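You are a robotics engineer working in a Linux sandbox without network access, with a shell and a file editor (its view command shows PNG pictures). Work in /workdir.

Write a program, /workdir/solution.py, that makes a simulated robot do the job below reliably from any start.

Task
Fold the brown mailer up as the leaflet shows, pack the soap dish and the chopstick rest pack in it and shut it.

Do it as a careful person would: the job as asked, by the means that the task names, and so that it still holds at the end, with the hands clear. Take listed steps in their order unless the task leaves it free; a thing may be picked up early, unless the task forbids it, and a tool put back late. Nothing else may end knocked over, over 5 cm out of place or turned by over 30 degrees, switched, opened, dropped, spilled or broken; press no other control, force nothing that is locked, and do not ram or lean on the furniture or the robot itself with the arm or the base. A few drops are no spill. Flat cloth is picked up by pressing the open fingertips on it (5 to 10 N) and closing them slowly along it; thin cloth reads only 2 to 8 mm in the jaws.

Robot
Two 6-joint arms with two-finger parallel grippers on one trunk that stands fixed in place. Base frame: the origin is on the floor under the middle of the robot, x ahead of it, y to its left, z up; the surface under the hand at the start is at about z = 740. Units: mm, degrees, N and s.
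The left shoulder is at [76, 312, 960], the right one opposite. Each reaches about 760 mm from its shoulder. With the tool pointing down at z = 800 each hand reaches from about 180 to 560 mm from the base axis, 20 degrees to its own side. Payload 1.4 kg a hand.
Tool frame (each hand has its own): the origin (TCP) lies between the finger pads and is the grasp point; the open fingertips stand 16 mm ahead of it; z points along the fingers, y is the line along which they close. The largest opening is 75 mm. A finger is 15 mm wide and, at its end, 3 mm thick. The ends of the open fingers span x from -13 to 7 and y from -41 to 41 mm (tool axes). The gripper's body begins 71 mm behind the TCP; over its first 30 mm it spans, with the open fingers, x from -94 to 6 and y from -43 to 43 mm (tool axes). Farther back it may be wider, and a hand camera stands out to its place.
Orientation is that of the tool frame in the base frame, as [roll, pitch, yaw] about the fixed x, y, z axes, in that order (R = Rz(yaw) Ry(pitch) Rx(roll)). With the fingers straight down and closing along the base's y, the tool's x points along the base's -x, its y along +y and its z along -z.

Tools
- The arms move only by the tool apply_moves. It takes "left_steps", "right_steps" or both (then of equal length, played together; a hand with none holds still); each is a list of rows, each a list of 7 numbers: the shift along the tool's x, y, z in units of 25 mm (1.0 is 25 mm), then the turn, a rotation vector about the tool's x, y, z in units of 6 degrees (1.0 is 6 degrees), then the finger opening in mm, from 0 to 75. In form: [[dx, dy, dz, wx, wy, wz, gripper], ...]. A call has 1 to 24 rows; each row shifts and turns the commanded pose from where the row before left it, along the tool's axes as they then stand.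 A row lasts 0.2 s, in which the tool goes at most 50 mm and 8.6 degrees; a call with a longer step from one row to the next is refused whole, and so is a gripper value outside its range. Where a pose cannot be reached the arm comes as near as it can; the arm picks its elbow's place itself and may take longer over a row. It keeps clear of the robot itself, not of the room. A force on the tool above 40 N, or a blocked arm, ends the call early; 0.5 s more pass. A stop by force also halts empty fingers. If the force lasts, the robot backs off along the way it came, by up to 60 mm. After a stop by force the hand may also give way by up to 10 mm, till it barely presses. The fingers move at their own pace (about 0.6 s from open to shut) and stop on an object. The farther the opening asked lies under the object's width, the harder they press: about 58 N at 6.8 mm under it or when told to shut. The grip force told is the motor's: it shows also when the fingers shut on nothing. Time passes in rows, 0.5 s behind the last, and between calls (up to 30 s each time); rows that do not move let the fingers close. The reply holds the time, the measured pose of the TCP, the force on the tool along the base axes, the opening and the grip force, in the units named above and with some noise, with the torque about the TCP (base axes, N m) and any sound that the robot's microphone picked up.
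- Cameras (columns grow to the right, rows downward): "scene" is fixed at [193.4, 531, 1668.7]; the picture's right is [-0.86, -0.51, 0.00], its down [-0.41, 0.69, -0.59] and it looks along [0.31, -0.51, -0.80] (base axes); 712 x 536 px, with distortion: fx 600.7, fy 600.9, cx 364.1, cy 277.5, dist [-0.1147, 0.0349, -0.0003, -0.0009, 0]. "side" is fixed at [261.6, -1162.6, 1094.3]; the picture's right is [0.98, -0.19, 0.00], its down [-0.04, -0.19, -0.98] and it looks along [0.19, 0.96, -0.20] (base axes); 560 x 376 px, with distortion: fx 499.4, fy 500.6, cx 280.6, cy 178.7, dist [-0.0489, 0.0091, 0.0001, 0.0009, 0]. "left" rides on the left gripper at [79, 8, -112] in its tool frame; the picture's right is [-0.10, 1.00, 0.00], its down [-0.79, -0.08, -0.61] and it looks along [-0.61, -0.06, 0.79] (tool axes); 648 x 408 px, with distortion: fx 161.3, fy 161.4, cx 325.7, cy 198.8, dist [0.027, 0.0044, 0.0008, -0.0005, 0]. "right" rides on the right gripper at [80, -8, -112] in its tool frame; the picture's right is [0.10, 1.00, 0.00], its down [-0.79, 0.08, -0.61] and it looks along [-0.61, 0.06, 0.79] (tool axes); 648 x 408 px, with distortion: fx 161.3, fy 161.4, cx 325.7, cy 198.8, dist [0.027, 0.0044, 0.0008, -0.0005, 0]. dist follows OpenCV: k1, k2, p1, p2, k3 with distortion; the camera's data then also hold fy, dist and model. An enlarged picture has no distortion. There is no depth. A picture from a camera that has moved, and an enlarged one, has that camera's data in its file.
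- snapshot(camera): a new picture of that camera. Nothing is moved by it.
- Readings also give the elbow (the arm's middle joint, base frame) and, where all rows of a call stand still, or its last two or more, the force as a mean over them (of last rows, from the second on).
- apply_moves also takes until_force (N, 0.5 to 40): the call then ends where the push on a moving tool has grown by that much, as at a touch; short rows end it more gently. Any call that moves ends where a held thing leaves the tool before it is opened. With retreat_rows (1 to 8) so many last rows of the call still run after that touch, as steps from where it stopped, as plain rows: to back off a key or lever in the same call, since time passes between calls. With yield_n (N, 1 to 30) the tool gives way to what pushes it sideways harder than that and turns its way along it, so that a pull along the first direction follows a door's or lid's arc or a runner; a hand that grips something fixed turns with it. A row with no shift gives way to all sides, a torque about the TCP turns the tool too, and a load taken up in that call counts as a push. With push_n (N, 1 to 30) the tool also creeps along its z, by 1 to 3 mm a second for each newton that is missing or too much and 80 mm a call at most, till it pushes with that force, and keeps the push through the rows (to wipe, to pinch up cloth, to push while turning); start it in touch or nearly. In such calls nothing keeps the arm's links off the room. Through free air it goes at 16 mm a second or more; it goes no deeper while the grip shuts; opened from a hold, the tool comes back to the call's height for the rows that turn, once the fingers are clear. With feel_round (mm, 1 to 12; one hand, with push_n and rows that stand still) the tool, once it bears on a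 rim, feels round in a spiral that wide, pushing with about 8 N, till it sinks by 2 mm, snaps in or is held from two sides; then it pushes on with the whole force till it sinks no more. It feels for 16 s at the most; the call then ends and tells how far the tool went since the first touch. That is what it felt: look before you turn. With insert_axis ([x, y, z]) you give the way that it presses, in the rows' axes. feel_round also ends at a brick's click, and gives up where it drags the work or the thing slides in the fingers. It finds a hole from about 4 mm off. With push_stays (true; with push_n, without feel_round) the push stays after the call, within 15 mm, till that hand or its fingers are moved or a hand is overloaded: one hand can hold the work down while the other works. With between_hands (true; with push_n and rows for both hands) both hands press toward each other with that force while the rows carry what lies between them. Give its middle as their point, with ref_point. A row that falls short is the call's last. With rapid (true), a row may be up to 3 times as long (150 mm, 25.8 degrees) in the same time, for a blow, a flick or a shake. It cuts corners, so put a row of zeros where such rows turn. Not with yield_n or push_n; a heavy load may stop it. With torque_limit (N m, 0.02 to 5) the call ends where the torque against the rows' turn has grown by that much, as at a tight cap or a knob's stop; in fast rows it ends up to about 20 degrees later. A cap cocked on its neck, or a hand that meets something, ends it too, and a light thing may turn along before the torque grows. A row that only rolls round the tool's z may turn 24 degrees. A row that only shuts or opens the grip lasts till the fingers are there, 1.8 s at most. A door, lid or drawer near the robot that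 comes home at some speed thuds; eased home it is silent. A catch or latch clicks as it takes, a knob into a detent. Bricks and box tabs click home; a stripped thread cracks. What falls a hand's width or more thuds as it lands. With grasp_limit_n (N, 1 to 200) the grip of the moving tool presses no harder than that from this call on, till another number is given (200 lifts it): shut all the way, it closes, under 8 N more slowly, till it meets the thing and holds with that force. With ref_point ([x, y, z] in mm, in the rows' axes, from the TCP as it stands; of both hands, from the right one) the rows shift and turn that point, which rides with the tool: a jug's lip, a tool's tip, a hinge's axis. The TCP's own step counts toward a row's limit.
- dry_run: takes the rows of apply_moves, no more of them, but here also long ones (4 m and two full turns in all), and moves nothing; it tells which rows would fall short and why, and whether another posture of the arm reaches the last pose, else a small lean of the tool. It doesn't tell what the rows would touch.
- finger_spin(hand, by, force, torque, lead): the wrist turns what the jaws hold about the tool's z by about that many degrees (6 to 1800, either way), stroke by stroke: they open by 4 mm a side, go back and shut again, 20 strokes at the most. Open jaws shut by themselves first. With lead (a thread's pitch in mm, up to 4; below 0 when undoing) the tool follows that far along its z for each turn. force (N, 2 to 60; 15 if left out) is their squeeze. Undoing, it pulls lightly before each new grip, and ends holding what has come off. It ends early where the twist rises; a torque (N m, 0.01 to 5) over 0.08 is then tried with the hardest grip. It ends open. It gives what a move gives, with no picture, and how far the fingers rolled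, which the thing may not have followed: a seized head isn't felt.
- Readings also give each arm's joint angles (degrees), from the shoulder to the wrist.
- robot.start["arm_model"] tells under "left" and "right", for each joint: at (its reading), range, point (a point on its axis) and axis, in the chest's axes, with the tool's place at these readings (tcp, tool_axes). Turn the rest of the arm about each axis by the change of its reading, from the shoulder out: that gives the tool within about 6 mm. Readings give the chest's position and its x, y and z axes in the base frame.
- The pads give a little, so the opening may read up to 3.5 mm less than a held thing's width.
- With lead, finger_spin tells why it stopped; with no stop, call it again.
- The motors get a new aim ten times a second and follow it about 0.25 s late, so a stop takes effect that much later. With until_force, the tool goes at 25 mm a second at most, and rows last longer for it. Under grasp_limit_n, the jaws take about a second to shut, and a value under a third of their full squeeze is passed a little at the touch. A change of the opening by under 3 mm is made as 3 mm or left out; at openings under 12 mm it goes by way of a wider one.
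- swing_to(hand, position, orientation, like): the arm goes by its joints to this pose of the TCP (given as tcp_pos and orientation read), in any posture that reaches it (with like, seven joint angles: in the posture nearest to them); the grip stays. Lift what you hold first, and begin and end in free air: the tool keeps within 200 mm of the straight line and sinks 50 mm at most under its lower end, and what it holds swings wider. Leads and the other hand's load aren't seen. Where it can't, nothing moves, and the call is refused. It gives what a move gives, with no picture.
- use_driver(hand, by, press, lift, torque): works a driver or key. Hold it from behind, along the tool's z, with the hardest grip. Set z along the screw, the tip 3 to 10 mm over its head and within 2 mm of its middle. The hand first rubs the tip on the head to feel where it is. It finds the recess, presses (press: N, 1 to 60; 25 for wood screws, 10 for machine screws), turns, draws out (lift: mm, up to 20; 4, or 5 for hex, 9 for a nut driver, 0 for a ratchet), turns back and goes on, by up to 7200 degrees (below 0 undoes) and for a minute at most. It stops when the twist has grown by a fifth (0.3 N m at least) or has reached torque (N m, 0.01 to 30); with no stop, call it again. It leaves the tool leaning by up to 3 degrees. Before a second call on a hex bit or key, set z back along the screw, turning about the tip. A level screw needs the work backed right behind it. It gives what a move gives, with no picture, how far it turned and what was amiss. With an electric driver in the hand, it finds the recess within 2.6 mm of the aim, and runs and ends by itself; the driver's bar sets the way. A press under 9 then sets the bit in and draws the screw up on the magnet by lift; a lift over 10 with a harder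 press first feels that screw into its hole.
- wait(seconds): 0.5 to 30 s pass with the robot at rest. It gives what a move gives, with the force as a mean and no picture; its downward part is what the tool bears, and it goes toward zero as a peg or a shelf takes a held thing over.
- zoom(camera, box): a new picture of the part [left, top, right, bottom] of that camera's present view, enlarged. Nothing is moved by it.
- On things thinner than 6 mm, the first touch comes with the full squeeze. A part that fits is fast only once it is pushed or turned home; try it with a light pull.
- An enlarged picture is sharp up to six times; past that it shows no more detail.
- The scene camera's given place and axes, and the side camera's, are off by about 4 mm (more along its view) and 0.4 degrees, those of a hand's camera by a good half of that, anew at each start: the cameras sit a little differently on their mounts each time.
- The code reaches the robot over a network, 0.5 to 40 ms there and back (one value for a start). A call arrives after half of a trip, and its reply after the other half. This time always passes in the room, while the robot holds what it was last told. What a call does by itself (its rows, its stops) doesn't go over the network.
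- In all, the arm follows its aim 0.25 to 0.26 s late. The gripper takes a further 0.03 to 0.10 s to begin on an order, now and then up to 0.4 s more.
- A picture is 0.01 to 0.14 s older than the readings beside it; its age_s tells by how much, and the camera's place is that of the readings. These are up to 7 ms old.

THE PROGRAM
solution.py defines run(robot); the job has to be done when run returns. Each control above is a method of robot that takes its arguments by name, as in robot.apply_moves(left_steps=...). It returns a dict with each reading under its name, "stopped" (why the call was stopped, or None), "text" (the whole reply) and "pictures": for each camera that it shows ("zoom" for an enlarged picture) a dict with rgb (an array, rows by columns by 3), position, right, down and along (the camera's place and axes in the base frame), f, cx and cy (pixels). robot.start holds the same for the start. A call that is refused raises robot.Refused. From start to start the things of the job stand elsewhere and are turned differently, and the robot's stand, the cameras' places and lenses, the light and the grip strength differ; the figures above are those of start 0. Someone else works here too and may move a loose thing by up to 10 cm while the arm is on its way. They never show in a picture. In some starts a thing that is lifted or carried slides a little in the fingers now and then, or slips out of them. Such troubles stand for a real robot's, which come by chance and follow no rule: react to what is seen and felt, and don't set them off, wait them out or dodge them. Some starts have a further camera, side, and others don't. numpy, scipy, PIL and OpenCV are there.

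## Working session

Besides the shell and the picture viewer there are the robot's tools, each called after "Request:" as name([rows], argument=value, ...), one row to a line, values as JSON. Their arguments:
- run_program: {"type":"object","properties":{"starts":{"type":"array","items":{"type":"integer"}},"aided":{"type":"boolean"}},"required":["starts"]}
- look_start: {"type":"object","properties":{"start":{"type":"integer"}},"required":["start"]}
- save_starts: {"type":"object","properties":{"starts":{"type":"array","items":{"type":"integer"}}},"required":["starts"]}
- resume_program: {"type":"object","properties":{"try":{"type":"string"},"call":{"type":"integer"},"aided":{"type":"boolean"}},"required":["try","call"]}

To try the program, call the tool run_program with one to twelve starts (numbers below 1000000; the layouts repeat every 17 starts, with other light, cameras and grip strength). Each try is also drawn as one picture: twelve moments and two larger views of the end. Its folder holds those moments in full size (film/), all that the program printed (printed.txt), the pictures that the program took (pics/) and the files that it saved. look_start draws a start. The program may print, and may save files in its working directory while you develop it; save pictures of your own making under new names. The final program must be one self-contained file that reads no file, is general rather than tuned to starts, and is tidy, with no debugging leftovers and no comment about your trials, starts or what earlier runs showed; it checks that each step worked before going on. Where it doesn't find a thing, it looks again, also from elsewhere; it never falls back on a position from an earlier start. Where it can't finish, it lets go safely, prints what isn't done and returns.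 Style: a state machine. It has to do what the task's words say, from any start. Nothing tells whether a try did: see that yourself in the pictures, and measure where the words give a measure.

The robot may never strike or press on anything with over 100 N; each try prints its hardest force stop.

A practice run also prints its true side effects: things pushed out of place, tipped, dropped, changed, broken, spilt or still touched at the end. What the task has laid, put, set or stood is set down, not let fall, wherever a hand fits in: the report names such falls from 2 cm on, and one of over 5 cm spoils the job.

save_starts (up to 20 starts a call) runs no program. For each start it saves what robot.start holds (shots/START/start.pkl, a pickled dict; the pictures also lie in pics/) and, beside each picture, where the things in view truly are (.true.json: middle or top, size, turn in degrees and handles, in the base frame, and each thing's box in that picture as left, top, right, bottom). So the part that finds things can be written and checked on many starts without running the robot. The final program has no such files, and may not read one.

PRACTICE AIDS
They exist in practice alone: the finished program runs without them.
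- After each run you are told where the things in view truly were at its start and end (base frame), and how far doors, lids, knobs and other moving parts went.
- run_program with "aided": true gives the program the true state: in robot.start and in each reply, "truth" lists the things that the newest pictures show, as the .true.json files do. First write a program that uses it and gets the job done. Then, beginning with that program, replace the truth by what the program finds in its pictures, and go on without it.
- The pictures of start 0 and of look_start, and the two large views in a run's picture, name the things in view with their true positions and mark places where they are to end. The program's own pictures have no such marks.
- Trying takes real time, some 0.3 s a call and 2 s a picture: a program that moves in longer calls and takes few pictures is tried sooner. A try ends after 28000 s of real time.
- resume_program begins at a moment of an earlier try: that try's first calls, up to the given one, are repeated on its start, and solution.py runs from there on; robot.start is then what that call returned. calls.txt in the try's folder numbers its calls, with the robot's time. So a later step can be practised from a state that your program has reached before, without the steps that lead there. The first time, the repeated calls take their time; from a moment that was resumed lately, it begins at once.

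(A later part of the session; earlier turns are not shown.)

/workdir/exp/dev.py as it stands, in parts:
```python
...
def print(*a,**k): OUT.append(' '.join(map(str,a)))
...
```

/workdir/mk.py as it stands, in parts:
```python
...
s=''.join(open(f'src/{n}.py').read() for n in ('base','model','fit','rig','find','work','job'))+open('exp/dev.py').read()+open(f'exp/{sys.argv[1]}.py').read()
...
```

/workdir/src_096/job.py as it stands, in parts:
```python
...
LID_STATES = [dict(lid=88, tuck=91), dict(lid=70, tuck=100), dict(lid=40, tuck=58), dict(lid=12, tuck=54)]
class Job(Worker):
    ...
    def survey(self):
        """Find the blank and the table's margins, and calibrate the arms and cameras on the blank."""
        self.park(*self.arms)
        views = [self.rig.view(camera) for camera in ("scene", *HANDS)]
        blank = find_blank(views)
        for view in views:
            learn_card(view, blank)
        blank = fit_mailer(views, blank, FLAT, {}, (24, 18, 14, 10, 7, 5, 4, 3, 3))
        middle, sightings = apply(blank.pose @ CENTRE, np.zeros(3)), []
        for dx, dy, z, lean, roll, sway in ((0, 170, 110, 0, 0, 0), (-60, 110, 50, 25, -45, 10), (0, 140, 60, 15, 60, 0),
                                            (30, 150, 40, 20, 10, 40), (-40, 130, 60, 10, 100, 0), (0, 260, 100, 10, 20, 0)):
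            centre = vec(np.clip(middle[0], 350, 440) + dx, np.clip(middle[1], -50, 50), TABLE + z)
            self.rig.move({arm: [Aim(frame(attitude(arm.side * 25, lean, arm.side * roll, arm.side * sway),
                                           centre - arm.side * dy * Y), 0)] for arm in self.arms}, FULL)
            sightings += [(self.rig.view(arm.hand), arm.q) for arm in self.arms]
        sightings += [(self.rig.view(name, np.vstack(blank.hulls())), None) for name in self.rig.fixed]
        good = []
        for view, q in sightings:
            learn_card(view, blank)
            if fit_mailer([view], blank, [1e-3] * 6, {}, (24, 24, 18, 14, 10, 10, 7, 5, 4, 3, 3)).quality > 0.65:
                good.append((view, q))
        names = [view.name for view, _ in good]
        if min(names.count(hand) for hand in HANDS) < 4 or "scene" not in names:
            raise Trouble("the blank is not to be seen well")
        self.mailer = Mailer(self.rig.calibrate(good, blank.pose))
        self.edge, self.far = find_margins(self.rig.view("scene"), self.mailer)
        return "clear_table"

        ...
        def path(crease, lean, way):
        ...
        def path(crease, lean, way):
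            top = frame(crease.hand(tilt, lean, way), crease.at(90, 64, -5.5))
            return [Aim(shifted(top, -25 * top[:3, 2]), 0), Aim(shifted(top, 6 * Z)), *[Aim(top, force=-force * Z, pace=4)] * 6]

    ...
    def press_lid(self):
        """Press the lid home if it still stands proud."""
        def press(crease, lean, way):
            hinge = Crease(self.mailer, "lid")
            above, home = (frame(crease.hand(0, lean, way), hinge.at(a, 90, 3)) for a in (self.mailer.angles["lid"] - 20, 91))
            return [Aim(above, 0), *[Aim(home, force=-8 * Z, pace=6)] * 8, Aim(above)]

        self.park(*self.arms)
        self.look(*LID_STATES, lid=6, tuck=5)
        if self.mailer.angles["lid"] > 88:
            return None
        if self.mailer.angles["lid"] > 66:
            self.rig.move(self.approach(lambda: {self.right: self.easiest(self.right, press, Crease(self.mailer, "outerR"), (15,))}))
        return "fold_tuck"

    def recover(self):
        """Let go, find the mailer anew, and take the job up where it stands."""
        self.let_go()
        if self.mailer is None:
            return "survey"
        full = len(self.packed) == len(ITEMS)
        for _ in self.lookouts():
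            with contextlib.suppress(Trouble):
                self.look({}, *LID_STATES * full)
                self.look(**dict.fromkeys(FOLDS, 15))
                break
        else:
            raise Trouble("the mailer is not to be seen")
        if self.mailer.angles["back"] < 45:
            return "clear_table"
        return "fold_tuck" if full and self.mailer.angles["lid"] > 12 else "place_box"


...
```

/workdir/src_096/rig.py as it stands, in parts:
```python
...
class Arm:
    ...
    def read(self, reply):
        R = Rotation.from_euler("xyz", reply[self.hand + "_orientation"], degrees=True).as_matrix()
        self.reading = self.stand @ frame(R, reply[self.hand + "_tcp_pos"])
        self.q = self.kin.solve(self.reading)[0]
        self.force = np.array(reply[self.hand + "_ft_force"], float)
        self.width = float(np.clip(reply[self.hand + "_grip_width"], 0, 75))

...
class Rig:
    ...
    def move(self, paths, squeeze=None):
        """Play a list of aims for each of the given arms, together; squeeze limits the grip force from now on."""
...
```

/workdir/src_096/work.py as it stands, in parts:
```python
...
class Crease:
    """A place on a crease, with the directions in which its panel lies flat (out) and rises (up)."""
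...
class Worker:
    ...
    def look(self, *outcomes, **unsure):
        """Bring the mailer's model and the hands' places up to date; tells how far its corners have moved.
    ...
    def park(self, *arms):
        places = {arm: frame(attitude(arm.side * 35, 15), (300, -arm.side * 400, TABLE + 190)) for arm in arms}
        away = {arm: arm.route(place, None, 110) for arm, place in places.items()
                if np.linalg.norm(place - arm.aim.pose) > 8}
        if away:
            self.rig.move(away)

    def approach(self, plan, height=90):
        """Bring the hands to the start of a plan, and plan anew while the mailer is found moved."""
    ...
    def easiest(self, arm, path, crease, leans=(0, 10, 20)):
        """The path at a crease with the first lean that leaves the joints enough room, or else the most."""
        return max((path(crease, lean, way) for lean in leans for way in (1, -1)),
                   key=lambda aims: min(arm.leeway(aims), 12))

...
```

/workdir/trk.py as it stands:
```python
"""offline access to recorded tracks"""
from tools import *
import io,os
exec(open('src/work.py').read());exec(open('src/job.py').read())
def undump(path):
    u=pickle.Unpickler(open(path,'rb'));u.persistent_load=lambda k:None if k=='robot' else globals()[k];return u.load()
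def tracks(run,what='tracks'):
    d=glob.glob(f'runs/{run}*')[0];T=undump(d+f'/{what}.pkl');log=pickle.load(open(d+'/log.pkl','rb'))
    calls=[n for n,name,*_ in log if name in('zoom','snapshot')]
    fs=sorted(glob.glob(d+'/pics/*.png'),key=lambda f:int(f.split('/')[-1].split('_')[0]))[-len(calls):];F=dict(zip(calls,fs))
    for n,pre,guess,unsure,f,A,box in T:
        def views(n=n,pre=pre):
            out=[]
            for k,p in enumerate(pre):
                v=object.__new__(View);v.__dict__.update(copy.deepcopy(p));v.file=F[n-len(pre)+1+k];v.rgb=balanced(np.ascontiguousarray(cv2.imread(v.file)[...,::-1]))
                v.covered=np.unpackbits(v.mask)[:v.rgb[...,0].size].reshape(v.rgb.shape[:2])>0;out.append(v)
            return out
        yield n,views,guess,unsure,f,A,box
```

View /workdir/pics/m.png

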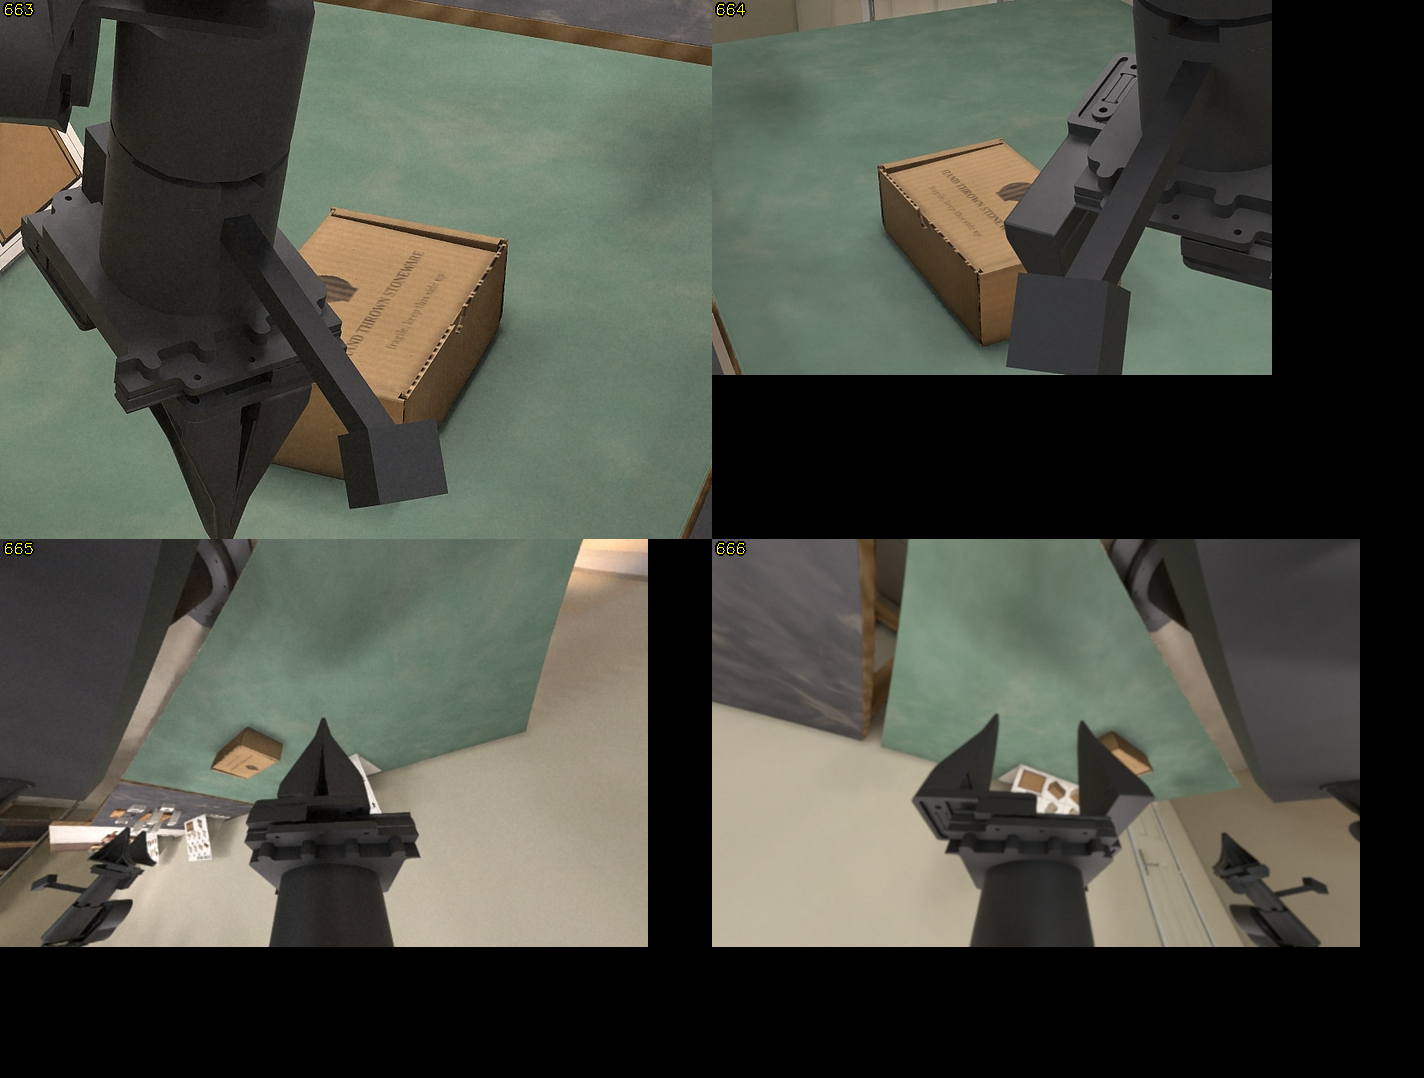

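```bash
cd /workdir && for d in runs/0[789]*; do [ -f $d/out.txt ] && grep -q "==press_lid" $d/out.txt && { echo -n "$(basename $d): "; grep -B1 -A2 -m1 "==press_lid" $d/out.txt | grep -v "^==" | sed 's/q[.0-9]*//' | cut -c1-70 | tr '\n' '|'; echo; }; done; ls runs/094_start1005; 
```

```text
073_start1: [669]  box 402,-2,-90  |
073_start10: [711]  box 410,-6,-89  |
073_start3: [722]  box 400,-1,-91  |
073_start4: [715]  box 414,0,-91  |
073_start7: [688]  box 410,-4,-93  BAD wingL:123/85 wingR:110/90|[698]  box 438,90,-88 lid=8 tuck=69 BAD back:97/90 wingL:123/85 lid:82|
076_start7: [770]  box 421,2,-92  |
078_start11: [672]  box 410,5,-90  |
078_start13: [724]  box 406,-4,-92  |
078_start16: [767]  box 404,3,-91  |
078_start7: [665]  box 412,3,-88  |
078_start9: [711]  box 398,5,-89  |
085_start19: [632]  [408.   2.] -94 lid=91 tuck=85 |
085_start21: [717]  [395.  -2.] -89 lid=91 tuck=85 |
085_start22: [646]  [402.  -2.] -90 lid=92 tuck=84 |
085_start23: [663]  [399.  -7.] -88 lid=92 tuck=84 |
085_start25: [650]  [393.   1.] -89 lid=90 tuck=85 |
085_start27: [669]  [388.   1.] -89 lid=91 tuck=85 |
088_start31: [673]  [399.  -4.] -87 lid=91 tuck=85 |
088_start33: [678]  [404.   0.] -88 lid=91 tuck=84 |
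093_start17: [693]  [403.  -2.] -89 lid=91 tuck=85 |
093_start18: [742]  [406.   0.] -90 lid=91 tuck=84 |
093_start24: [637]  [404.  -4.] -91 lid=91 tuck=85 |
093_start26: [650]  [403.  -1.] -88 lid=91 tuck=85 |
093_start28: [653]  [411.  -4.] -88 lid=91 tuck=85 |
093_start37: [627]  [395.   3.] -90 lid=92 tuck=84 |
096_start1005: [666]  [402.   1.] -88 lid=87 tuck=87 |
096_start1006: [666]  [403.   2.] -90 lid=90 tuck=85 |
096_start30: [656]  [405.  -1.] -90 lid=91 tuck=85 |
calls.txt
film
film.png
pics
printed.txt
solution.py
```

```bash
cd /workdir && cat > t37.py <<'E'
from trk import *
import re
for d in sorted(glob.glob('runs/0[789]*')):
    if not os.path.exists(d+'/out.txt'): continue
    o=open(d+'/out.txt').read();m=re.search(r'==press_lid (\d+)',o)
    if not m: continue
    n0=int(m[1]);best={}
    try:
        T=undump(d+'/tracks.pkl')
    except Exception as e: print(d,e);continue
    for n,pre,guess,unsure,f,A,box in T:
        if n>=n0 and n<n0+20 and (n not in best or f.support>best[n][0].support): best[n]=(f,A)
    print(d[5:],' | '.join(f"{f.angles['lid']:.1f} b{f.angles['back']:.1f} q{f.quality:.2f}"+(f" T{A['lid']:.1f} b{A['back']:.1f}" if 'lid' in A and 'back' in A else '') for f,A in best.values()))
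E
python3 t37.py
```

```text
runs/073_start1 [Errno 2] No such file or directory: 'runs/073_start1/tracks.pkl'
runs/073_start10 [Errno 2] No such file or directory: 'runs/073_start10/tracks.pkl'
073_start3 91.8 b91.0 q0.80 T91.2 b91.1 | 91.7 b90.7 q0.83
runs/073_start4 [Errno 2] No such file or directory: 'runs/073_start4/tracks.pkl'
runs/073_start7 [Errno 2] No such file or directory: 'runs/073_start7/tracks.pkl'
076_start7 91.5 b91.1 q0.79 T91.1 b91.2 | 91.8 b90.9 q0.75
078_start11 90.9 b91.3 q0.85 T91.1 b91.2 | 90.9 b91.1 q0.80
078_start13 91.3 b91.0 q0.80 T91.1 b91.2 | 90.9 b91.4 q0.78
078_start16 90.9 b90.9 q0.75 T91.2 b91.1 | 90.4 b91.4 q0.75
078_start7 91.6 b90.8 q0.80 T91.0 b91.2 | 92.1 b90.8 q0.78
078_start9 91.1 b90.8 q0.83 T91.1 b91.2 | 91.6 b90.9 q0.80
085_start19 91.2 b91.0 q0.81 | 90.8 b91.6 q0.79
085_start21 91.1 b91.2 q0.83 | 91.2 b91.3 q0.84
085_start22 91.4 b90.9 q0.82 | 91.9 b90.9 q0.78
085_start23 91.6 b90.6 q0.83 | 91.9 b90.6 q0.78
085_start25 91.0 b91.2 q0.85 | 90.5 b91.8 q0.86
085_start27 91.5 b90.8 q0.86 | 91.4 b91.1 q0.81
088_start31 91.0 b91.3 q0.77 | 91.1 b91.5 q0.79
088_start33 91.3 b90.6 q0.81 | 91.4 b90.6 q0.80
093_start17 90.8 b90.9 q0.81 | 91.5 b90.9 q0.74
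093_start18 91.4 b90.9 q0.84 | 90.9 b91.2 q0.75
093_start24 90.3 b91.5 q0.82 | 90.8 b91.9 q0.83
093_start26 90.8 b91.2 q0.79 | 90.8 b91.6 q0.79
093_start28 92.0 b90.9 q0.81 | 91.4 b91.0 q0.77
093_start37 91.4 b90.6 q0.80 | 91.8 b90.5 q0.82
096_start1005 91.1 b91.1 q0.81 | 87.0 b92.6 q0.79 | 87.0 b92.9 q0.73 | 86.2 b93.3 q0.80
096_start1006 92.2 b90.5 q0.85 | 89.9 b91.0 q0.81
096_start30 91.1 b91.1 q0.81 | 91.4 b91.3 q0.84
```

```bash
cd /workdir && python3 - <<'E'
p='src/job.py';s=open(p).read()
old=s[s.index("        self.park(*self.arms)\n        self.look(*LID_STATES, lid=6, tuck=5)\n        if self.mailer.angles[\"lid\"] > 88:"):s.index("    def recover(self):")] if "def withdraw" not in s else None
if old:
    new='''        if self.mailer.angles["lid"] > 88:
            return "withdraw"
        self.park(self.left)
        self.rig.move(self.approach(lambda: {self.right: self.easiest(self.right, press, Crease(self.mailer, "outerR"), (15,))}))
        self.look(*LID_STATES, lid=6, tuck=5)
        return "fold_tuck"

    def withdraw(self):
        """Take the hands clear and see that the lid stays down; from afar its angle is known only roughly."""
        self.park(*self.arms)
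        self.look(*LID_STATES, lid=6, tuck=5)
        return None if self.mailer.angles["lid"] > 83 else "fold_tuck"

'''
    open(p,'w').write(s.replace(old,new))
E
sed -n 418,442p src/job.py; python3 mk.py all 096_start1005 672; grep "^==" runs/096_start1005/out.txt | sed -n '18,28p'
```

```text
        return "fold_wings" if self.mailer.angles["lid"] < 20 else "fold_tuck"

    def press_lid(self):
        """Press the lid home if it still stands proud."""
        def press(crease, lean, way):
            hinge = Crease(self.mailer, "lid")
            above, home = (frame(crease.hand(0, lean, way), hinge.at(a, 90, 3)) for a in (self.mailer.angles["lid"] - 20, 91))
            return [Aim(above, 0), *[Aim(home, force=-8 * Z, pace=6)] * 8, Aim(above)]

        if self.mailer.angles["lid"] > 88:
            return "withdraw"
        self.park(self.left)
        self.rig.move(self.approach(lambda: {self.right: self.easiest(self.right, press, Crease(self.mailer, "outerR"), (15,))}))
        self.look(*LID_STATES, lid=6, tuck=5)
        return "fold_tuck"

    def withdraw(self):
        """Take the hands clear and see that the lid stays down; from afar its angle is known only roughly."""
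        self.park(*self.arms)
        self.look(*LID_STATES, lid=6, tuck=5)
        return None if self.mailer.angles["lid"] > 83 else "fold_tuck"

    def recover(self):
        """Let go, find the mailer anew, and take the job up where it stands."""
        self.let_go()
==roll_side 472
==seat_side 493
==place_box 507
==pack 517
==place_box 592
==fold_wings 592
==fold_tuck 624
==shut_lid 637
==fold_tuck 661
==shut_lid 661
==press_lid 661
```

Request:
resume_program(try="096_start1005", call=672, aided=false)

```text
start 1005: the program ran to its end; ended at 885 s after 25 calls; force stops 0; side effects: none; picture: runs/097_start1005/film.png
truly, at the start (base frame, mm): brown mailer middle [379.0, 149.0, 741.0], turned 112.0 degrees; soap dish middle [340.0, 439.0, 749.0], turned 82.0 degrees; brown mailer inside top [376.0, 147.0, 743.0], turned 112.0 degrees; chopstick rest pack middle [334.0, -142.0, 748.0], turned -159.0 degrees; brown mailer left lid wing middle [258.0, -17.0, 741.0], turned to 0.0 degrees (shut 90.0, open 0.0); brown mailer left back ear middle [344.0, 5.0, 741.0], turned to 0.0 degrees (shut 90.0, open 0.0); brown mailer lid middle [218.0, 85.0, 741.0], turned to -0.0 degrees (shut 90.0, open 0.0); brown mailer back wall middle [298.0, 116.0, 741.0], turned to -0.0 degrees (shut 90.0, open 0.0); brown mailer tuck flap middle [142.0, 54.0, 741.0], turned to -0.0 degrees (shut 90.0, open 0.0); brown mailer left outer wall middle [427.0, 29.0, 741.0], turned to -0.0 degrees (shut 90.0, open 0.0); brown mailer left wall top middle [439.0, -2.0, 741.0], turned to 0.0 degrees (shut 90.0, open 0.0); brown mailer left inner wall middle [451.0, -32.0, 741.0], turned to 0.0 degrees (shut 90.0, open 0.0); brown mailer right wall top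 middle [319.0, 299.0, 741.0], turned to 0.0 degrees (shut 90.0, open 0.0); brown mailer right inner wall middle [307.0, 330.0, 741.0], turned to 0.0 degrees (shut 90.0, open 0.0); brown mailer right back ear middle [255.0, 229.0, 741.0], turned to 0.0 degrees (shut 90.0, open 0.0); brown mailer right outer wall middle [332.0, 268.0, 741.0], turned to -0.0 degrees (shut 90.0, open 0.0)
truly, at the end (base frame, mm): brown mailer middle [406.0, 0.0, 741.0], turned -88.0 degrees; soap dish middle [408.0, 36.0, 752.0], turned 0.0 degrees; brown mailer inside top [410.0, 1.0, 743.0], turned -88.0 degrees; chopstick rest pack middle [418.0, -31.0, 751.0], turned -180.0 degrees; brown mailer left wall top middle [402.0, 96.0, 801.0], turned to 92.7 degrees (shut 90.0, open 0.0); brown mailer right wall top middle [409.0, -95.0, 801.0], turned to 91.6 degrees (shut 90.0, open 0.0); brown mailer left front ear middle [370.0, 94.0, 770.0], turned to 89.6 degrees (shut 90.0, open 0.0); brown mailer left outer wall middle [402.0, 99.0, 772.0], turned to 89.6 degrees (shut 90.0, open 0.0); brown mailer right front ear middle [376.0, -96.0, 770.0], turned to 89.8 degrees (shut 90.0, open 0.0); brown mailer right outer wall middle [409.0, -98.0, 772.0], turned to 89.6 degrees (shut 90.0, open 0.0); brown mailer left inner wall middle [403.0, 92.0, 772.0], turned to 86.6 degrees (shut 90.0, open 0.0); brown mailer left lid wing middle [403.0, 85.0, 777.0], turned to 96.1 degrees (shut 90.0, open 0.0); brown mailer right inner wall middle [409.0, -91.0, 772.0], turned to 87.7 degrees (shut 90.0, open 0.0); brown mailer left back ear middle [434.0, 97.0, 770.0], turned to 89.6 degrees (shut 90.0, open 0.0); brown mailer right lid wing middle [409.0, -84.0, 777.0], turned to 95.5 degrees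 (shut 90.0, open 0.0); brown mailer right back ear middle [440.0, -94.0, 770.0], turned to 89.6 degrees (shut 90.0, open 0.0)
truly, parts that move: brown mailer left lid wing turns from 90 (shut) to 0 (open) degrees: 0 at the start, -0.1 to 172 on the way, 96.1 at the end; brown mailer left back ear turns from 90 (shut) to 0 (open) degrees: 0 at the start, -61 to 161.3 on the way, 89.6 at the end; brown mailer lid turns from 90 (shut) to 0 (open) degrees: -0 at the start, -47.1 to 91.3 on the way, 91.3 at the end; brown mailer back wall turns from 90 (shut) to 0 (open) degrees: -0 at the start, -0 to 157.1 on the way, 91.1 at the end; brown mailer tuck flap turns from 90 (shut) to 0 (open) degrees: -0 at the start, -0 to 114.4 on the way, 88.3 at the end; brown mailer left outer wall turns from 90 (shut) to 0 (open) degrees: -0 at the start, -0.1 to 90.7 on the way, 89.6 at the end; brown mailer left wall top turns from 90 (shut) to 0 (open) degrees: 0 at the start, -0.3 to 97.9 on the way, 92.7 at the end; brown mailer left inner wall turns from 90 (shut) to 0 (open) degrees: 0 at the start, 0 to 110.8 on the way, 86.6 at the end
real 35 ==None 697
```

```bash
cd /workdir && cat runs/097_start1005/out.txt; cp -r src src_097; python3 final.py; cp solution.py solution_097_final.py; wc solution.py; grep -n "open(\|pickle\|truth\|start[0-9]\|trial\b" solution.py | head
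```

```text
==press_lid 672
[682] q.82.75.57.62.83 [402.  -1.] -88 lid=87 tuck=87 
==fold_tuck 682
==shut_lid 682
==press_lid 682
[692] q.81.75.57.65.83 [403.  -0.] -88 lid=90 tuck=86 
==fold_tuck 692
==shut_lid 692
==press_lid 692
==withdraw 692
[697] q.81.72.50.53.81 [402.   0.] -88 lid=91 tuck=85 
==None 697
unused: ['run']
1882 lines, longest 139
 1882 12476 98075 solution.py
1140:            found = max((track(copy.deepcopy(views), *trial, self.fast) for trial in trials), key=lambda fit: fit.support)
```

Request:
run_program(starts=[1012,1013,1014,1015,1016,1017,1018,1019,1020,1021,1022,1023], aided=false)

```text
start 1012: the program ran to its end; ended at 862 s after 668 calls; force stops 0; side effects: none; picture: runs/098_start1012/film.png
truly, at the start (base frame, mm): brown mailer middle [455.0, 40.0, 741.0], turned 38.0 degrees; soap dish middle [605.0, 315.0, 749.0], turned -15.0 degrees; brown mailer inside top [453.0, 43.0, 743.0], turned 38.0 degrees; chopstick rest pack middle [463.0, -280.0, 748.0], turned -60.0 degrees; brown mailer tuck flap middle [296.0, 240.0, 741.0], turned to -0.0 degrees (shut 90.0, open 0.0); brown mailer right lid wing middle [433.0, 244.0, 741.0], turned to 0.0 degrees (shut 90.0, open 0.0); brown mailer lid middle [348.0, 175.0, 741.0], turned to -0.0 degrees (shut 90.0, open 0.0); brown mailer right back ear middle [496.0, 182.0, 741.0], turned to 0.0 degrees (shut 90.0, open 0.0)
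truly, at the end (base frame, mm): brown mailer middle [397.0, 6.0, 741.0], turned -89.0 degrees; brown mailer inside top [401.0, 6.0, 743.0], turned -89.0 degrees; chopstick rest pack middle [409.0, -28.0, 751.0], turned 0.0 degrees; brown mailer left wall top middle [395.0, 101.0, 801.0], turned to 92.7 degrees (shut 90.0, open 0.0); brown mailer left front ear middle [363.0, 100.0, 771.0], turned to 89.5 degrees (shut 90.0, open 0.0); brown mailer right wall top middle [398.0, -90.0, 801.0], turned to 92.8 degrees (shut 90.0, open 0.0); brown mailer left outer wall middle [395.0, 104.0, 772.0], turned to 89.6 degrees (shut 90.0, open 0.0); brown mailer left inner wall middle [395.0, 97.0, 772.0], turned to 86.6 degrees (shut 90.0, open 0.0); brown mailer right outer wall middle [398.0, -93.0, 772.0], turned to 89.6 degrees (shut 90.0, open 0.0); brown mailer left lid wing middle [395.0, 90.0, 779.0], turned to 96.3 degrees (shut 90.0, open 0.0); brown mailer left back ear middle [427.0, 101.0, 770.0], turned to 89.5 degrees (shut 90.0, open 0.0); brown mailer right lid wing middle [397.0, -79.0, 779.0], turned to 96.3 degrees (shut 90.0, open 0.0); brown mailer right back ear middle [429.0, -89.0, 770.0], turned to 89.5 degrees (shut 90.0, open 0.0); brown mailer lid middle [397.0, 6.0, 801.0], turned to 89.4 degrees (shut 90.0, open 0.0); brown mailer tuck flap middle [342.0, 5.0, 774.0], turned to 90.2 degrees (shut 90.0, open 0.0); brown mailer front wall middle [339.0, 5.0, 771.0], turned to 89.1 degrees (shut 90.0, open 0.0)
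truly, parts that move: brown mailer tuck flap turns from 90 (shut) to 0 (open) degrees: -0 at the start, -0 to 114.5 on the way, 90.2 at the end; brown mailer right lid wing turns from 90 (shut) to 0 (open) degrees: 0 at the start, 0 to 172 on the way, 96.3 at the end; brown mailer lid turns from 90 (shut) to 0 (open) degrees: -0 at the start, -44.8 to 89.5 on the way, 89.4 at the end; brown mailer right back ear turns from 90 (shut) to 0 (open) degrees: 0 at the start, -58.1 to 159.4 on the way, 89.5 at the end; brown mailer left lid wing turns from 90 (shut) to 0 (open) degrees: 0 at the start, 0 to 172 on the way, 96.3 at the end; brown mailer back wall turns from 90 (shut) to 0 (open) degrees: -0 at the start, -0 to 156.2 on the way, 91.2 at the end; brown mailer left inner wall turns from 90 (shut) to 0 (open) degrees: 0 at the start, 0 to 111.1 on the way, 86.6 at the end; brown mailer left front ear turns from 90 (shut) to 0 (open) degrees: -0 at the start, -24.8 to 172 on the way, 89.5 at the end
The mailer is folded, packed and shut.

start 1013: the program ran to its end; ended at 851 s after 679 calls; force stops 0; side effects: none; picture: runs/098_start1013/film.png
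truly, at the start (base frame, mm): brown mailer middle [461.0, -67.0, 741.0], turned -70.0 degrees; soap dish middle [615.0, 306.0, 749.0], turned 15.0 degrees; brown mailer inside top [465.0, -66.0, 743.0], turned -70.0 degrees; chopstick rest pack middle [368.0, -409.0, 748.0], turned -168.0 degrees; brown mailer right front ear middle [423.0, -210.0, 741.0], turned to -0.0 degrees (shut 90.0, open 0.0); brown mailer front wall middle [380.0, -98.0, 741.0], turned to 0.0 degrees (shut 90.0, open 0.0); brown mailer right outer wall middle [506.0, -187.0, 741.0], turned to -0.0 degrees (shut 90.0, open 0.0); brown mailer right wall top middle [518.0, -219.0, 741.0], turned to 0.0 degrees (shut 90.0, open 0.0); brown mailer right inner wall middle [529.0, -249.0, 741.0], turned to 0.0 degrees (shut 90.0, open 0.0); brown mailer left front ear middle [339.0, 16.0, 741.0], turned to -0.0 degrees (shut 90.0, open 0.0); brown mailer right back ear middle [584.0, -150.0, 741.0], turned to 0.0 degrees (shut 90.0, open 0.0); brown mailer back wall middle [543.0, -36.0, 741.0], turned to -0.0 degrees (shut 90.0, open 0.0); brown mailer left outer wall middle [416.0, 53.0, 741.0], turned to -0.0 degrees (shut 90.0, open 0.0); brown mailer left wall top middle [405.0, 85.0, 741.0], turned to 0.0 degrees (shut 90.0, open 0.0); brown mailer left back ear middle [500.0, 76.0, 741.0], turned to 0.0 degrees (shut 90.0, open 0.0); brown mailer left inner wall middle [393.0, 115.0, 741.0], turned to 0.0 degrees (shut 90.0, open 0.0)
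truly, at the end (base frame, mm): brown mailer middle [410.0, -5.0, 741.0], turned -90.0 degrees; soap dish middle [416.0, 29.0, 752.0], turned 1.0 degrees; brown mailer inside top [414.0, -5.0, 743.0], turned -90.0 degrees; chopstick rest pack middle [421.0, -36.0, 751.0], turned 180.0 degrees; brown mailer right wall top middle [410.0, -100.0, 801.0], turned to 92.7 degrees (shut 90.0, open 0.0); brown mailer right front ear middle [378.0, -99.0, 771.0], turned to 89.7 degrees (shut 90.0, open 0.0); brown mailer left wall top middle [411.0, 91.0, 801.0], turned to 92.7 degrees (shut 90.0, open 0.0); brown mailer right outer wall middle [410.0, -103.0, 772.0], turned to 89.6 degrees (shut 90.0, open 0.0); brown mailer left front ear middle [378.0, 91.0, 771.0], turned to 89.5 degrees (shut 90.0, open 0.0); brown mailer right inner wall middle [410.0, -96.0, 772.0], turned to 86.6 degrees (shut 90.0, open 0.0); brown mailer left outer wall middle [411.0, 94.0, 772.0], turned to 89.5 degrees (shut 90.0, open 0.0); brown mailer right lid wing middle [410.0, -89.0, 777.0], turned to 96.0 degrees (shut 90.0, open 0.0); brown mailer left inner wall middle [411.0, 87.0, 772.0], turned to 86.6 degrees (shut 90.0, open 0.0); brown mailer right back ear middle [441.0, -100.0, 770.0], turned to 89.6 degrees (shut 90.0, open 0.0); brown mailer left lid wing middle [411.0, 80.0, 777.0], turned to 96.1 degrees (shut 90.0, open 0.0); brown mailer left back ear middle [442.0, 90.0, 770.0], turned to 89.5 degrees (shut 90.0, open 0.0)
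truly, parts that move: brown mailer right front ear turns from 90 (shut) to 0 (open) degrees: -0 at the start, -31.6 to 172 on the way, 89.7 at the end; brown mailer front wall turns from 90 (shut) to 0 (open) degrees: 0 at the start, 0 to 149.3 on the way, 89.2 at the end; brown mailer right outer wall turns from 90 (shut) to 0 (open) degrees: -0 at the start, -0.1 to 90.7 on the way, 89.6 at the end; brown mailer right wall top turns from 90 (shut) to 0 (open) degrees: 0 at the start, -0.3 to 97.8 on the way, 92.7 at the end; brown mailer right inner wall turns from 90 (shut) to 0 (open) degrees: 0 at the start, 0 to 110.5 on the way, 86.6 at the end; brown mailer left front ear turns from 90 (shut) to 0 (open) degrees: -0 at the start, -31.6 to 171.2 on the way, 89.5 at the end; brown mailer right back ear turns from 90 (shut) to 0 (open) degrees: 0 at the start, -60.9 to 161.9 on the way, 89.6 at the end; brown mailer back wall turns from 90 (shut) to 0 (open) degrees: -0 at the start, -0 to 157 on the way, 91.2 at the end
The mailer is folded, packed and shut.

start 1014: the program ran to its end; ended at 918 s after 721 calls; force stops 0; side effects: none; picture: runs/098_start1014/film.png
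truly, at the start (base frame, mm): brown mailer middle [400.0, -46.0, 741.0], turned -75.0 degrees; soap dish middle [439.0, 338.0, 749.0], turned 105.0 degrees; brown mailer inside top [404.0, -45.0, 743.0], turned -75.0 degrees; chopstick rest pack middle [465.0, -348.0, 748.0], turned -175.0 degrees; brown mailer front wall middle [316.0, -68.0, 741.0], turned to 0.0 degrees (shut 90.0, open 0.0); brown mailer right front ear middle [348.0, -184.0, 741.0], turned to -0.0 degrees (shut 90.0, open 0.0); brown mailer right outer wall middle [433.0, -170.0, 741.0], turned to -0.0 degrees (shut 90.0, open 0.0); brown mailer left front ear middle [286.0, 48.0, 741.0], turned to -0.0 degrees (shut 90.0, open 0.0); brown mailer right wall top middle [442.0, -202.0, 741.0], turned to 0.0 degrees (shut 90.0, open 0.0); brown mailer left wall top middle [359.0, 111.0, 741.0], turned to 0.0 degrees (shut 90.0, open 0.0); brown mailer left inner wall middle [350.0, 142.0, 741.0], turned to 0.0 degrees (shut 90.0, open 0.0); brown mailer left outer wall middle [367.0, 78.0, 741.0], turned to -0.0 degrees (shut 90.0, open 0.0); brown mailer right inner wall middle [450.0, -234.0, 741.0], turned to 0.0 degrees (shut 90.0, open 0.0); brown mailer back wall middle [485.0, -23.0, 741.0], turned to -0.0 degrees (shut 90.0, open 0.0); brown mailer right back ear middle [515.0, -140.0, 741.0], turned to 0.0 degrees (shut 90.0, open 0.0); brown mailer left back ear middle [453.0, 93.0, 741.0], turned to 0.0 degrees (shut 90.0, open 0.0)
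truly, at the end (base frame, mm): brown mailer middle [401.0, 2.0, 741.0], turned -88.0 degrees; soap dish middle [398.0, 33.0, 752.0], turned -176.0 degrees; brown mailer inside top [405.0, 3.0, 743.0], turned -88.0 degrees; chopstick rest pack middle [406.0, -29.0, 751.0], turned -179.0 degrees; brown mailer left wall top middle [398.0, 98.0, 801.0], turned to 92.6 degrees (shut 90.0, open 0.0); brown mailer right wall top middle [404.0, -93.0, 801.0], turned to 92.7 degrees (shut 90.0, open 0.0); brown mailer left front ear middle [365.0, 96.0, 771.0], turned to 89.6 degrees (shut 90.0, open 0.0); brown mailer right front ear middle [371.0, -94.0, 771.0], turned to 89.7 degrees (shut 90.0, open 0.0); brown mailer left outer wall middle [397.0, 101.0, 772.0], turned to 89.6 degrees (shut 90.0, open 0.0); brown mailer right outer wall middle [404.0, -96.0, 772.0], turned to 89.6 degrees (shut 90.0, open 0.0); brown mailer left inner wall middle [398.0, 94.0, 772.0], turned to 86.7 degrees (shut 90.0, open 0.0); brown mailer right inner wall middle [404.0, -89.0, 772.0], turned to 86.6 degrees (shut 90.0, open 0.0); brown mailer left lid wing middle [398.0, 87.0, 777.0], turned to 96.0 degrees (shut 90.0, open 0.0); brown mailer right lid wing middle [404.0, -82.0, 777.0], turned to 95.6 degrees (shut 90.0, open 0.0); brown mailer left back ear middle [429.0, 99.0, 770.0], turned to 89.6 degrees (shut 90.0, open 0.0); brown mailer right back ear middle [435.0, -92.0, 770.0], turned to 89.5 degrees (shut 90.0, open 0.0)
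truly, parts that move: brown mailer front wall turns from 90 (shut) to 0 (open) degrees: 0 at the start, 0 to 151 on the way, 89.2 at the end; brown mailer right front ear turns from 90 (shut) to 0 (open) degrees: -0 at the start, -39.1 to 172 on the way, 89.7 at the end; brown mailer right outer wall turns from 90 (shut) to 0 (open) degrees: -0 at the start, -0.1 to 90.7 on the way, 89.6 at the end; brown mailer left front ear turns from 90 (shut) to 0 (open) degrees: -0 at the start, -39.1 to 171.8 on the way, 89.6 at the end; brown mailer right wall top turns from 90 (shut) to 0 (open) degrees: 0 at the start, -0.2 to 94 on the way, 92.7 at the end; brown mailer left wall top turns from 90 (shut) to 0 (open) degrees: 0 at the start, -0.2 to 97.9 on the way, 92.6 at the end; brown mailer left inner wall turns from 90 (shut) to 0 (open) degrees: 0 at the start, 0 to 111.4 on the way, 86.7 at the end; brown mailer left outer wall turns from 90 (shut) to 0 (open) degrees: -0 at the start, -0 to 90.7 on the way, 89.6 at the end
The mailer is folded, packed and shut.

start 1015: the program ran to its end; ended at 887 s after 691 calls; force stops 0; side effects: none; picture: runs/098_start1015/film.png
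truly, at the start (base frame, mm): brown mailer middle [384.0, -7.0, 741.0], turned -128.0 degrees; soap dish middle [530.0, 313.0, 749.0], turned 112.0 degrees; brown mailer inside top [387.0, -9.0, 743.0], turned -128.0 degrees; chopstick rest pack middle [433.0, -319.0, 748.0], turned 134.0 degrees; brown mailer right back ear middle [379.0, -155.0, 741.0], turned to 0.0 degrees (shut 90.0, open 0.0); brown mailer right outer wall middle [306.0, -109.0, 741.0], turned to -0.0 degrees (shut 90.0, open 0.0); brown mailer right wall top middle [285.0, -135.0, 741.0], turned to 0.0 degrees (shut 90.0, open 0.0); brown mailer right inner wall middle [265.0, -161.0, 741.0], turned to 0.0 degrees (shut 90.0, open 0.0); brown mailer right lid wing middle [456.0, -200.0, 741.0], turned to 0.0 degrees (shut 90.0, open 0.0); brown mailer back wall middle [453.0, -60.0, 741.0], turned to -0.0 degrees (shut 90.0, open 0.0); brown mailer right front ear middle [242.0, -50.0, 741.0], turned to -0.0 degrees (shut 90.0, open 0.0); brown mailer lid middle [521.0, -113.0, 741.0], turned to -0.0 degrees (shut 90.0, open 0.0); brown mailer front wall middle [315.0, 46.0, 741.0], turned to 0.0 degrees (shut 90.0, open 0.0); brown mailer tuck flap middle [587.0, -163.0, 741.0], turned to -0.0 degrees (shut 90.0, open 0.0); brown mailer left back ear middle [526.0, 36.0, 741.0], turned to 0.0 degrees (shut 90.0, open 0.0); brown mailer left lid wing middle [589.0, -27.0, 741.0], turned to 0.0 degrees (shut 90.0, open 0.0)
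truly, at the end (base frame, mm): brown mailer middle [407.0, -6.0, 741.0], turned -90.0 degrees; soap dish middle [414.0, 30.0, 752.0], turned 179.0 degrees; brown mailer inside top [411.0, -6.0, 743.0], turned -90.0 degrees; chopstick rest pack middle [416.0, -37.0, 751.0], turned 179.0 degrees; brown mailer right wall top middle [406.0, -101.0, 801.0], turned to 92.7 degrees (shut 90.0, open 0.0); brown mailer right front ear middle [374.0, -101.0, 771.0], turned to 89.6 degrees (shut 90.0, open 0.0); brown mailer left wall top middle [407.0, 89.0, 801.0], turned to 92.8 degrees (shut 90.0, open 0.0); brown mailer right outer wall middle [406.0, -105.0, 772.0], turned to 89.6 degrees (shut 90.0, open 0.0); brown mailer left front ear middle [375.0, 89.0, 771.0], turned to 89.7 degrees (shut 90.0, open 0.0); brown mailer right inner wall middle [406.0, -98.0, 772.0], turned to 86.6 degrees (shut 90.0, open 0.0); brown mailer left outer wall middle [407.0, 92.0, 772.0], turned to 89.6 degrees (shut 90.0, open 0.0); brown mailer right lid wing middle [407.0, -91.0, 777.0], turned to 96.1 degrees (shut 90.0, open 0.0); brown mailer left inner wall middle [407.0, 85.0, 772.0], turned to 86.5 degrees (shut 90.0, open 0.0); brown mailer right back ear middle [438.0, -101.0, 770.0], turned to 89.5 degrees (shut 90.0, open 0.0); brown mailer left lid wing middle [407.0, 78.0, 777.0], turned to 96.4 degrees (shut 90.0, open 0.0); brown mailer left back ear middle [438.0, 89.0, 770.0], turned to 89.7 degrees (shut 90.0, open 0.0)
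truly, parts that move: brown mailer right back ear turns from 90 (shut) to 0 (open) degrees: 0 at the start, -59.1 to 161 on the way, 89.5 at the end; brown mailer right outer wall turns from 90 (shut) to 0 (open) degrees: -0 at the start, -0 to 90.6 on the way, 89.6 at the end; brown mailer right wall top turns from 90 (shut) to 0 (open) degrees: 0 at the start, -0.4 to 97.9 on the way, 92.7 at the end; brown mailer right inner wall turns from 90 (shut) to 0 (open) degrees: 0 at the start, 0 to 107.9 on the way, 86.6 at the end; brown mailer right lid wing turns from 90 (shut) to 0 (open) degrees: 0 at the start, 0 to 172 on the way, 96.1 at the end; brown mailer back wall turns from 90 (shut) to 0 (open) degrees: -0 at the start, -0 to 156.5 on the way, 91.2 at the end; brown mailer right front ear turns from 90 (shut) to 0 (open) degrees: -0 at the start, -27.2 to 172 on the way, 89.6 at the end; brown mailer lid turns from 90 (shut) to 0 (open) degrees: -0 at the start, -45.2 to 91.1 on the way, 91.1 at the end
The mailer is folded, packed and shut.

start 1016: the program ran to its end; ended at 838 s after 653 calls; force stops 0; side effects: none; picture: runs/098_start1016/film.png
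truly, at the start (base frame, mm): brown mailer middle [323.0, -97.0, 741.0], turned -110.0 degrees; soap dish middle [337.0, 322.0, 749.0], turned -19.0 degrees; brown mailer inside top [326.0, -99.0, 743.0], turned -110.0 degrees; chopstick rest pack middle [506.0, -420.0, 748.0], turned 16.0 degrees; brown mailer left front ear middle [283.0, 45.0, 741.0], turned to -0.0 degrees (shut 90.0, open 0.0); brown mailer left outer wall middle [367.0, 23.0, 741.0], turned to -0.0 degrees (shut 90.0, open 0.0); brown mailer left wall top middle [378.0, 55.0, 741.0], turned to 0.0 degrees (shut 90.0, open 0.0); brown mailer front wall middle [241.0, -67.0, 741.0], turned to 0.0 degrees (shut 90.0, open 0.0); brown mailer left inner wall middle [389.0, 86.0, 741.0], turned to 0.0 degrees (shut 90.0, open 0.0); brown mailer left back ear middle [445.0, -14.0, 741.0], turned to 0.0 degrees (shut 90.0, open 0.0); brown mailer back wall middle [405.0, -127.0, 741.0], turned to -0.0 degrees (shut 90.0, open 0.0); brown mailer right front ear middle [200.0, -181.0, 741.0], turned to -0.0 degrees (shut 90.0, open 0.0); brown mailer right inner wall middle [256.0, -280.0, 741.0], turned to 0.0 degrees (shut 90.0, open 0.0); brown mailer right outer wall middle [279.0, -218.0, 741.0], turned to -0.0 degrees (shut 90.0, open 0.0); brown mailer right wall top middle [267.0, -249.0, 741.0], turned to 0.0 degrees (shut 90.0, open 0.0); brown mailer left lid wing middle [524.0, -55.0, 741.0], turned to 0.0 degrees (shut 90.0, open 0.0)
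truly, at the end (base frame, mm): brown mailer middle [410.0, 1.0, 741.0], turned -90.0 degrees; soap dish middle [415.0, 35.0, 752.0], turned 0.0 degrees; brown mailer inside top [414.0, 1.0, 743.0], turned -90.0 degrees; chopstick rest pack middle [420.0, -31.0, 751.0], turned -1.0 degrees; brown mailer left wall top middle [410.0, 97.0, 801.0], turned to 93.2 degrees (shut 90.0, open 0.0); brown mailer right wall top middle [410.0, -94.0, 801.0], turned to 92.8 degrees (shut 90.0, open 0.0); brown mailer left front ear middle [378.0, 96.0, 771.0], turned to 90.0 degrees (shut 90.0, open 0.0); brown mailer right front ear middle [377.0, -94.0, 771.0], turned to 89.7 degrees (shut 90.0, open 0.0); brown mailer left outer wall middle [410.0, 100.0, 772.0], turned to 89.6 degrees (shut 90.0, open 0.0); brown mailer right outer wall middle [410.0, -97.0, 772.0], turned to 89.6 degrees (shut 90.0, open 0.0); brown mailer left inner wall middle [410.0, 93.0, 772.0], turned to 86.1 degrees (shut 90.0, open 0.0); brown mailer right inner wall middle [410.0, -90.0, 772.0], turned to 86.5 degrees (shut 90.0, open 0.0); brown mailer left lid wing middle [411.0, 86.0, 777.0], turned to 96.0 degrees (shut 90.0, open 0.0); brown mailer right lid wing middle [410.0, -84.0, 777.0], turned to 93.8 degrees (shut 90.0, open 0.0); brown mailer left back ear middle [442.0, 96.0, 770.0], turned to 90.1 degrees (shut 90.0, open 0.0); brown mailer right back ear middle [441.0, -94.0, 770.0], turned to 89.5 degrees (shut 90.0, open 0.0)
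truly, parts that move: brown mailer left front ear turns from 90 (shut) to 0 (open) degrees: -0 at the start, -18.7 to 172 on the way, 90 at the end; brown mailer left outer wall turns from 90 (shut) to 0 (open) degrees: -0 at the start, -0 to 90.7 on the way, 89.6 at the end; brown mailer left wall top turns from 90 (shut) to 0 (open) degrees: 0 at the start, -0.4 to 98 on the way, 93.2 at the end; brown mailer front wall turns from 90 (shut) to 0 (open) degrees: 0 at the start, 0 to 144.9 on the way, 89.3 at the end; brown mailer left inner wall turns from 90 (shut) to 0 (open) degrees: 0 at the start, 0 to 107 on the way, 86.1 at the end; brown mailer left back ear turns from 90 (shut) to 0 (open) degrees: 0 at the start, -56.7 to 161.1 on the way, 90.1 at the end; brown mailer back wall turns from 90 (shut) to 0 (open) degrees: -0 at the start, -0 to 155.7 on the way, 91.1 at the end; brown mailer right front ear turns from 90 (shut) to 0 (open) degrees: -0 at the start, -18.7 to 172 on the way, 89.7 at the end
The mailer is folded, packed and shut.

start 1017: the program ran to its end; ended at 859 s after 677 calls; force stops 0; side effects: none; picture: runs/098_start1017/film.png
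truly, at the start (base frame, mm): brown mailer middle [383.0, 3.0, 741.0], turned -116.0 degrees; soap dish middle [619.0, 224.0, 749.0], turned -59.0 degrees; brown mailer inside top [387.0, 1.0, 743.0], turned -116.0 degrees; chopstick rest pack middle [557.0, -310.0, 748.0], turned -20.0 degrees; brown mailer right inner wall middle [298.0, -172.0, 741.0], turned to 0.0 degrees (shut 90.0, open 0.0); brown mailer left inner wall middle [468.0, 178.0, 741.0], turned to 0.0 degrees (shut 90.0, open 0.0); brown mailer left front ear middle [358.0, 149.0, 741.0], turned to -0.0 degrees (shut 90.0, open 0.0); brown mailer right wall top middle [312.0, -143.0, 741.0], turned to 0.0 degrees (shut 90.0, open 0.0); brown mailer left wall top middle [454.0, 148.0, 741.0], turned to 0.0 degrees (shut 90.0, open 0.0); brown mailer right back ear middle [408.0, -143.0, 741.0], turned to 0.0 degrees (shut 90.0, open 0.0); brown mailer right lid wing middle [492.0, -172.0, 741.0], turned to 0.0 degrees (shut 90.0, open 0.0)
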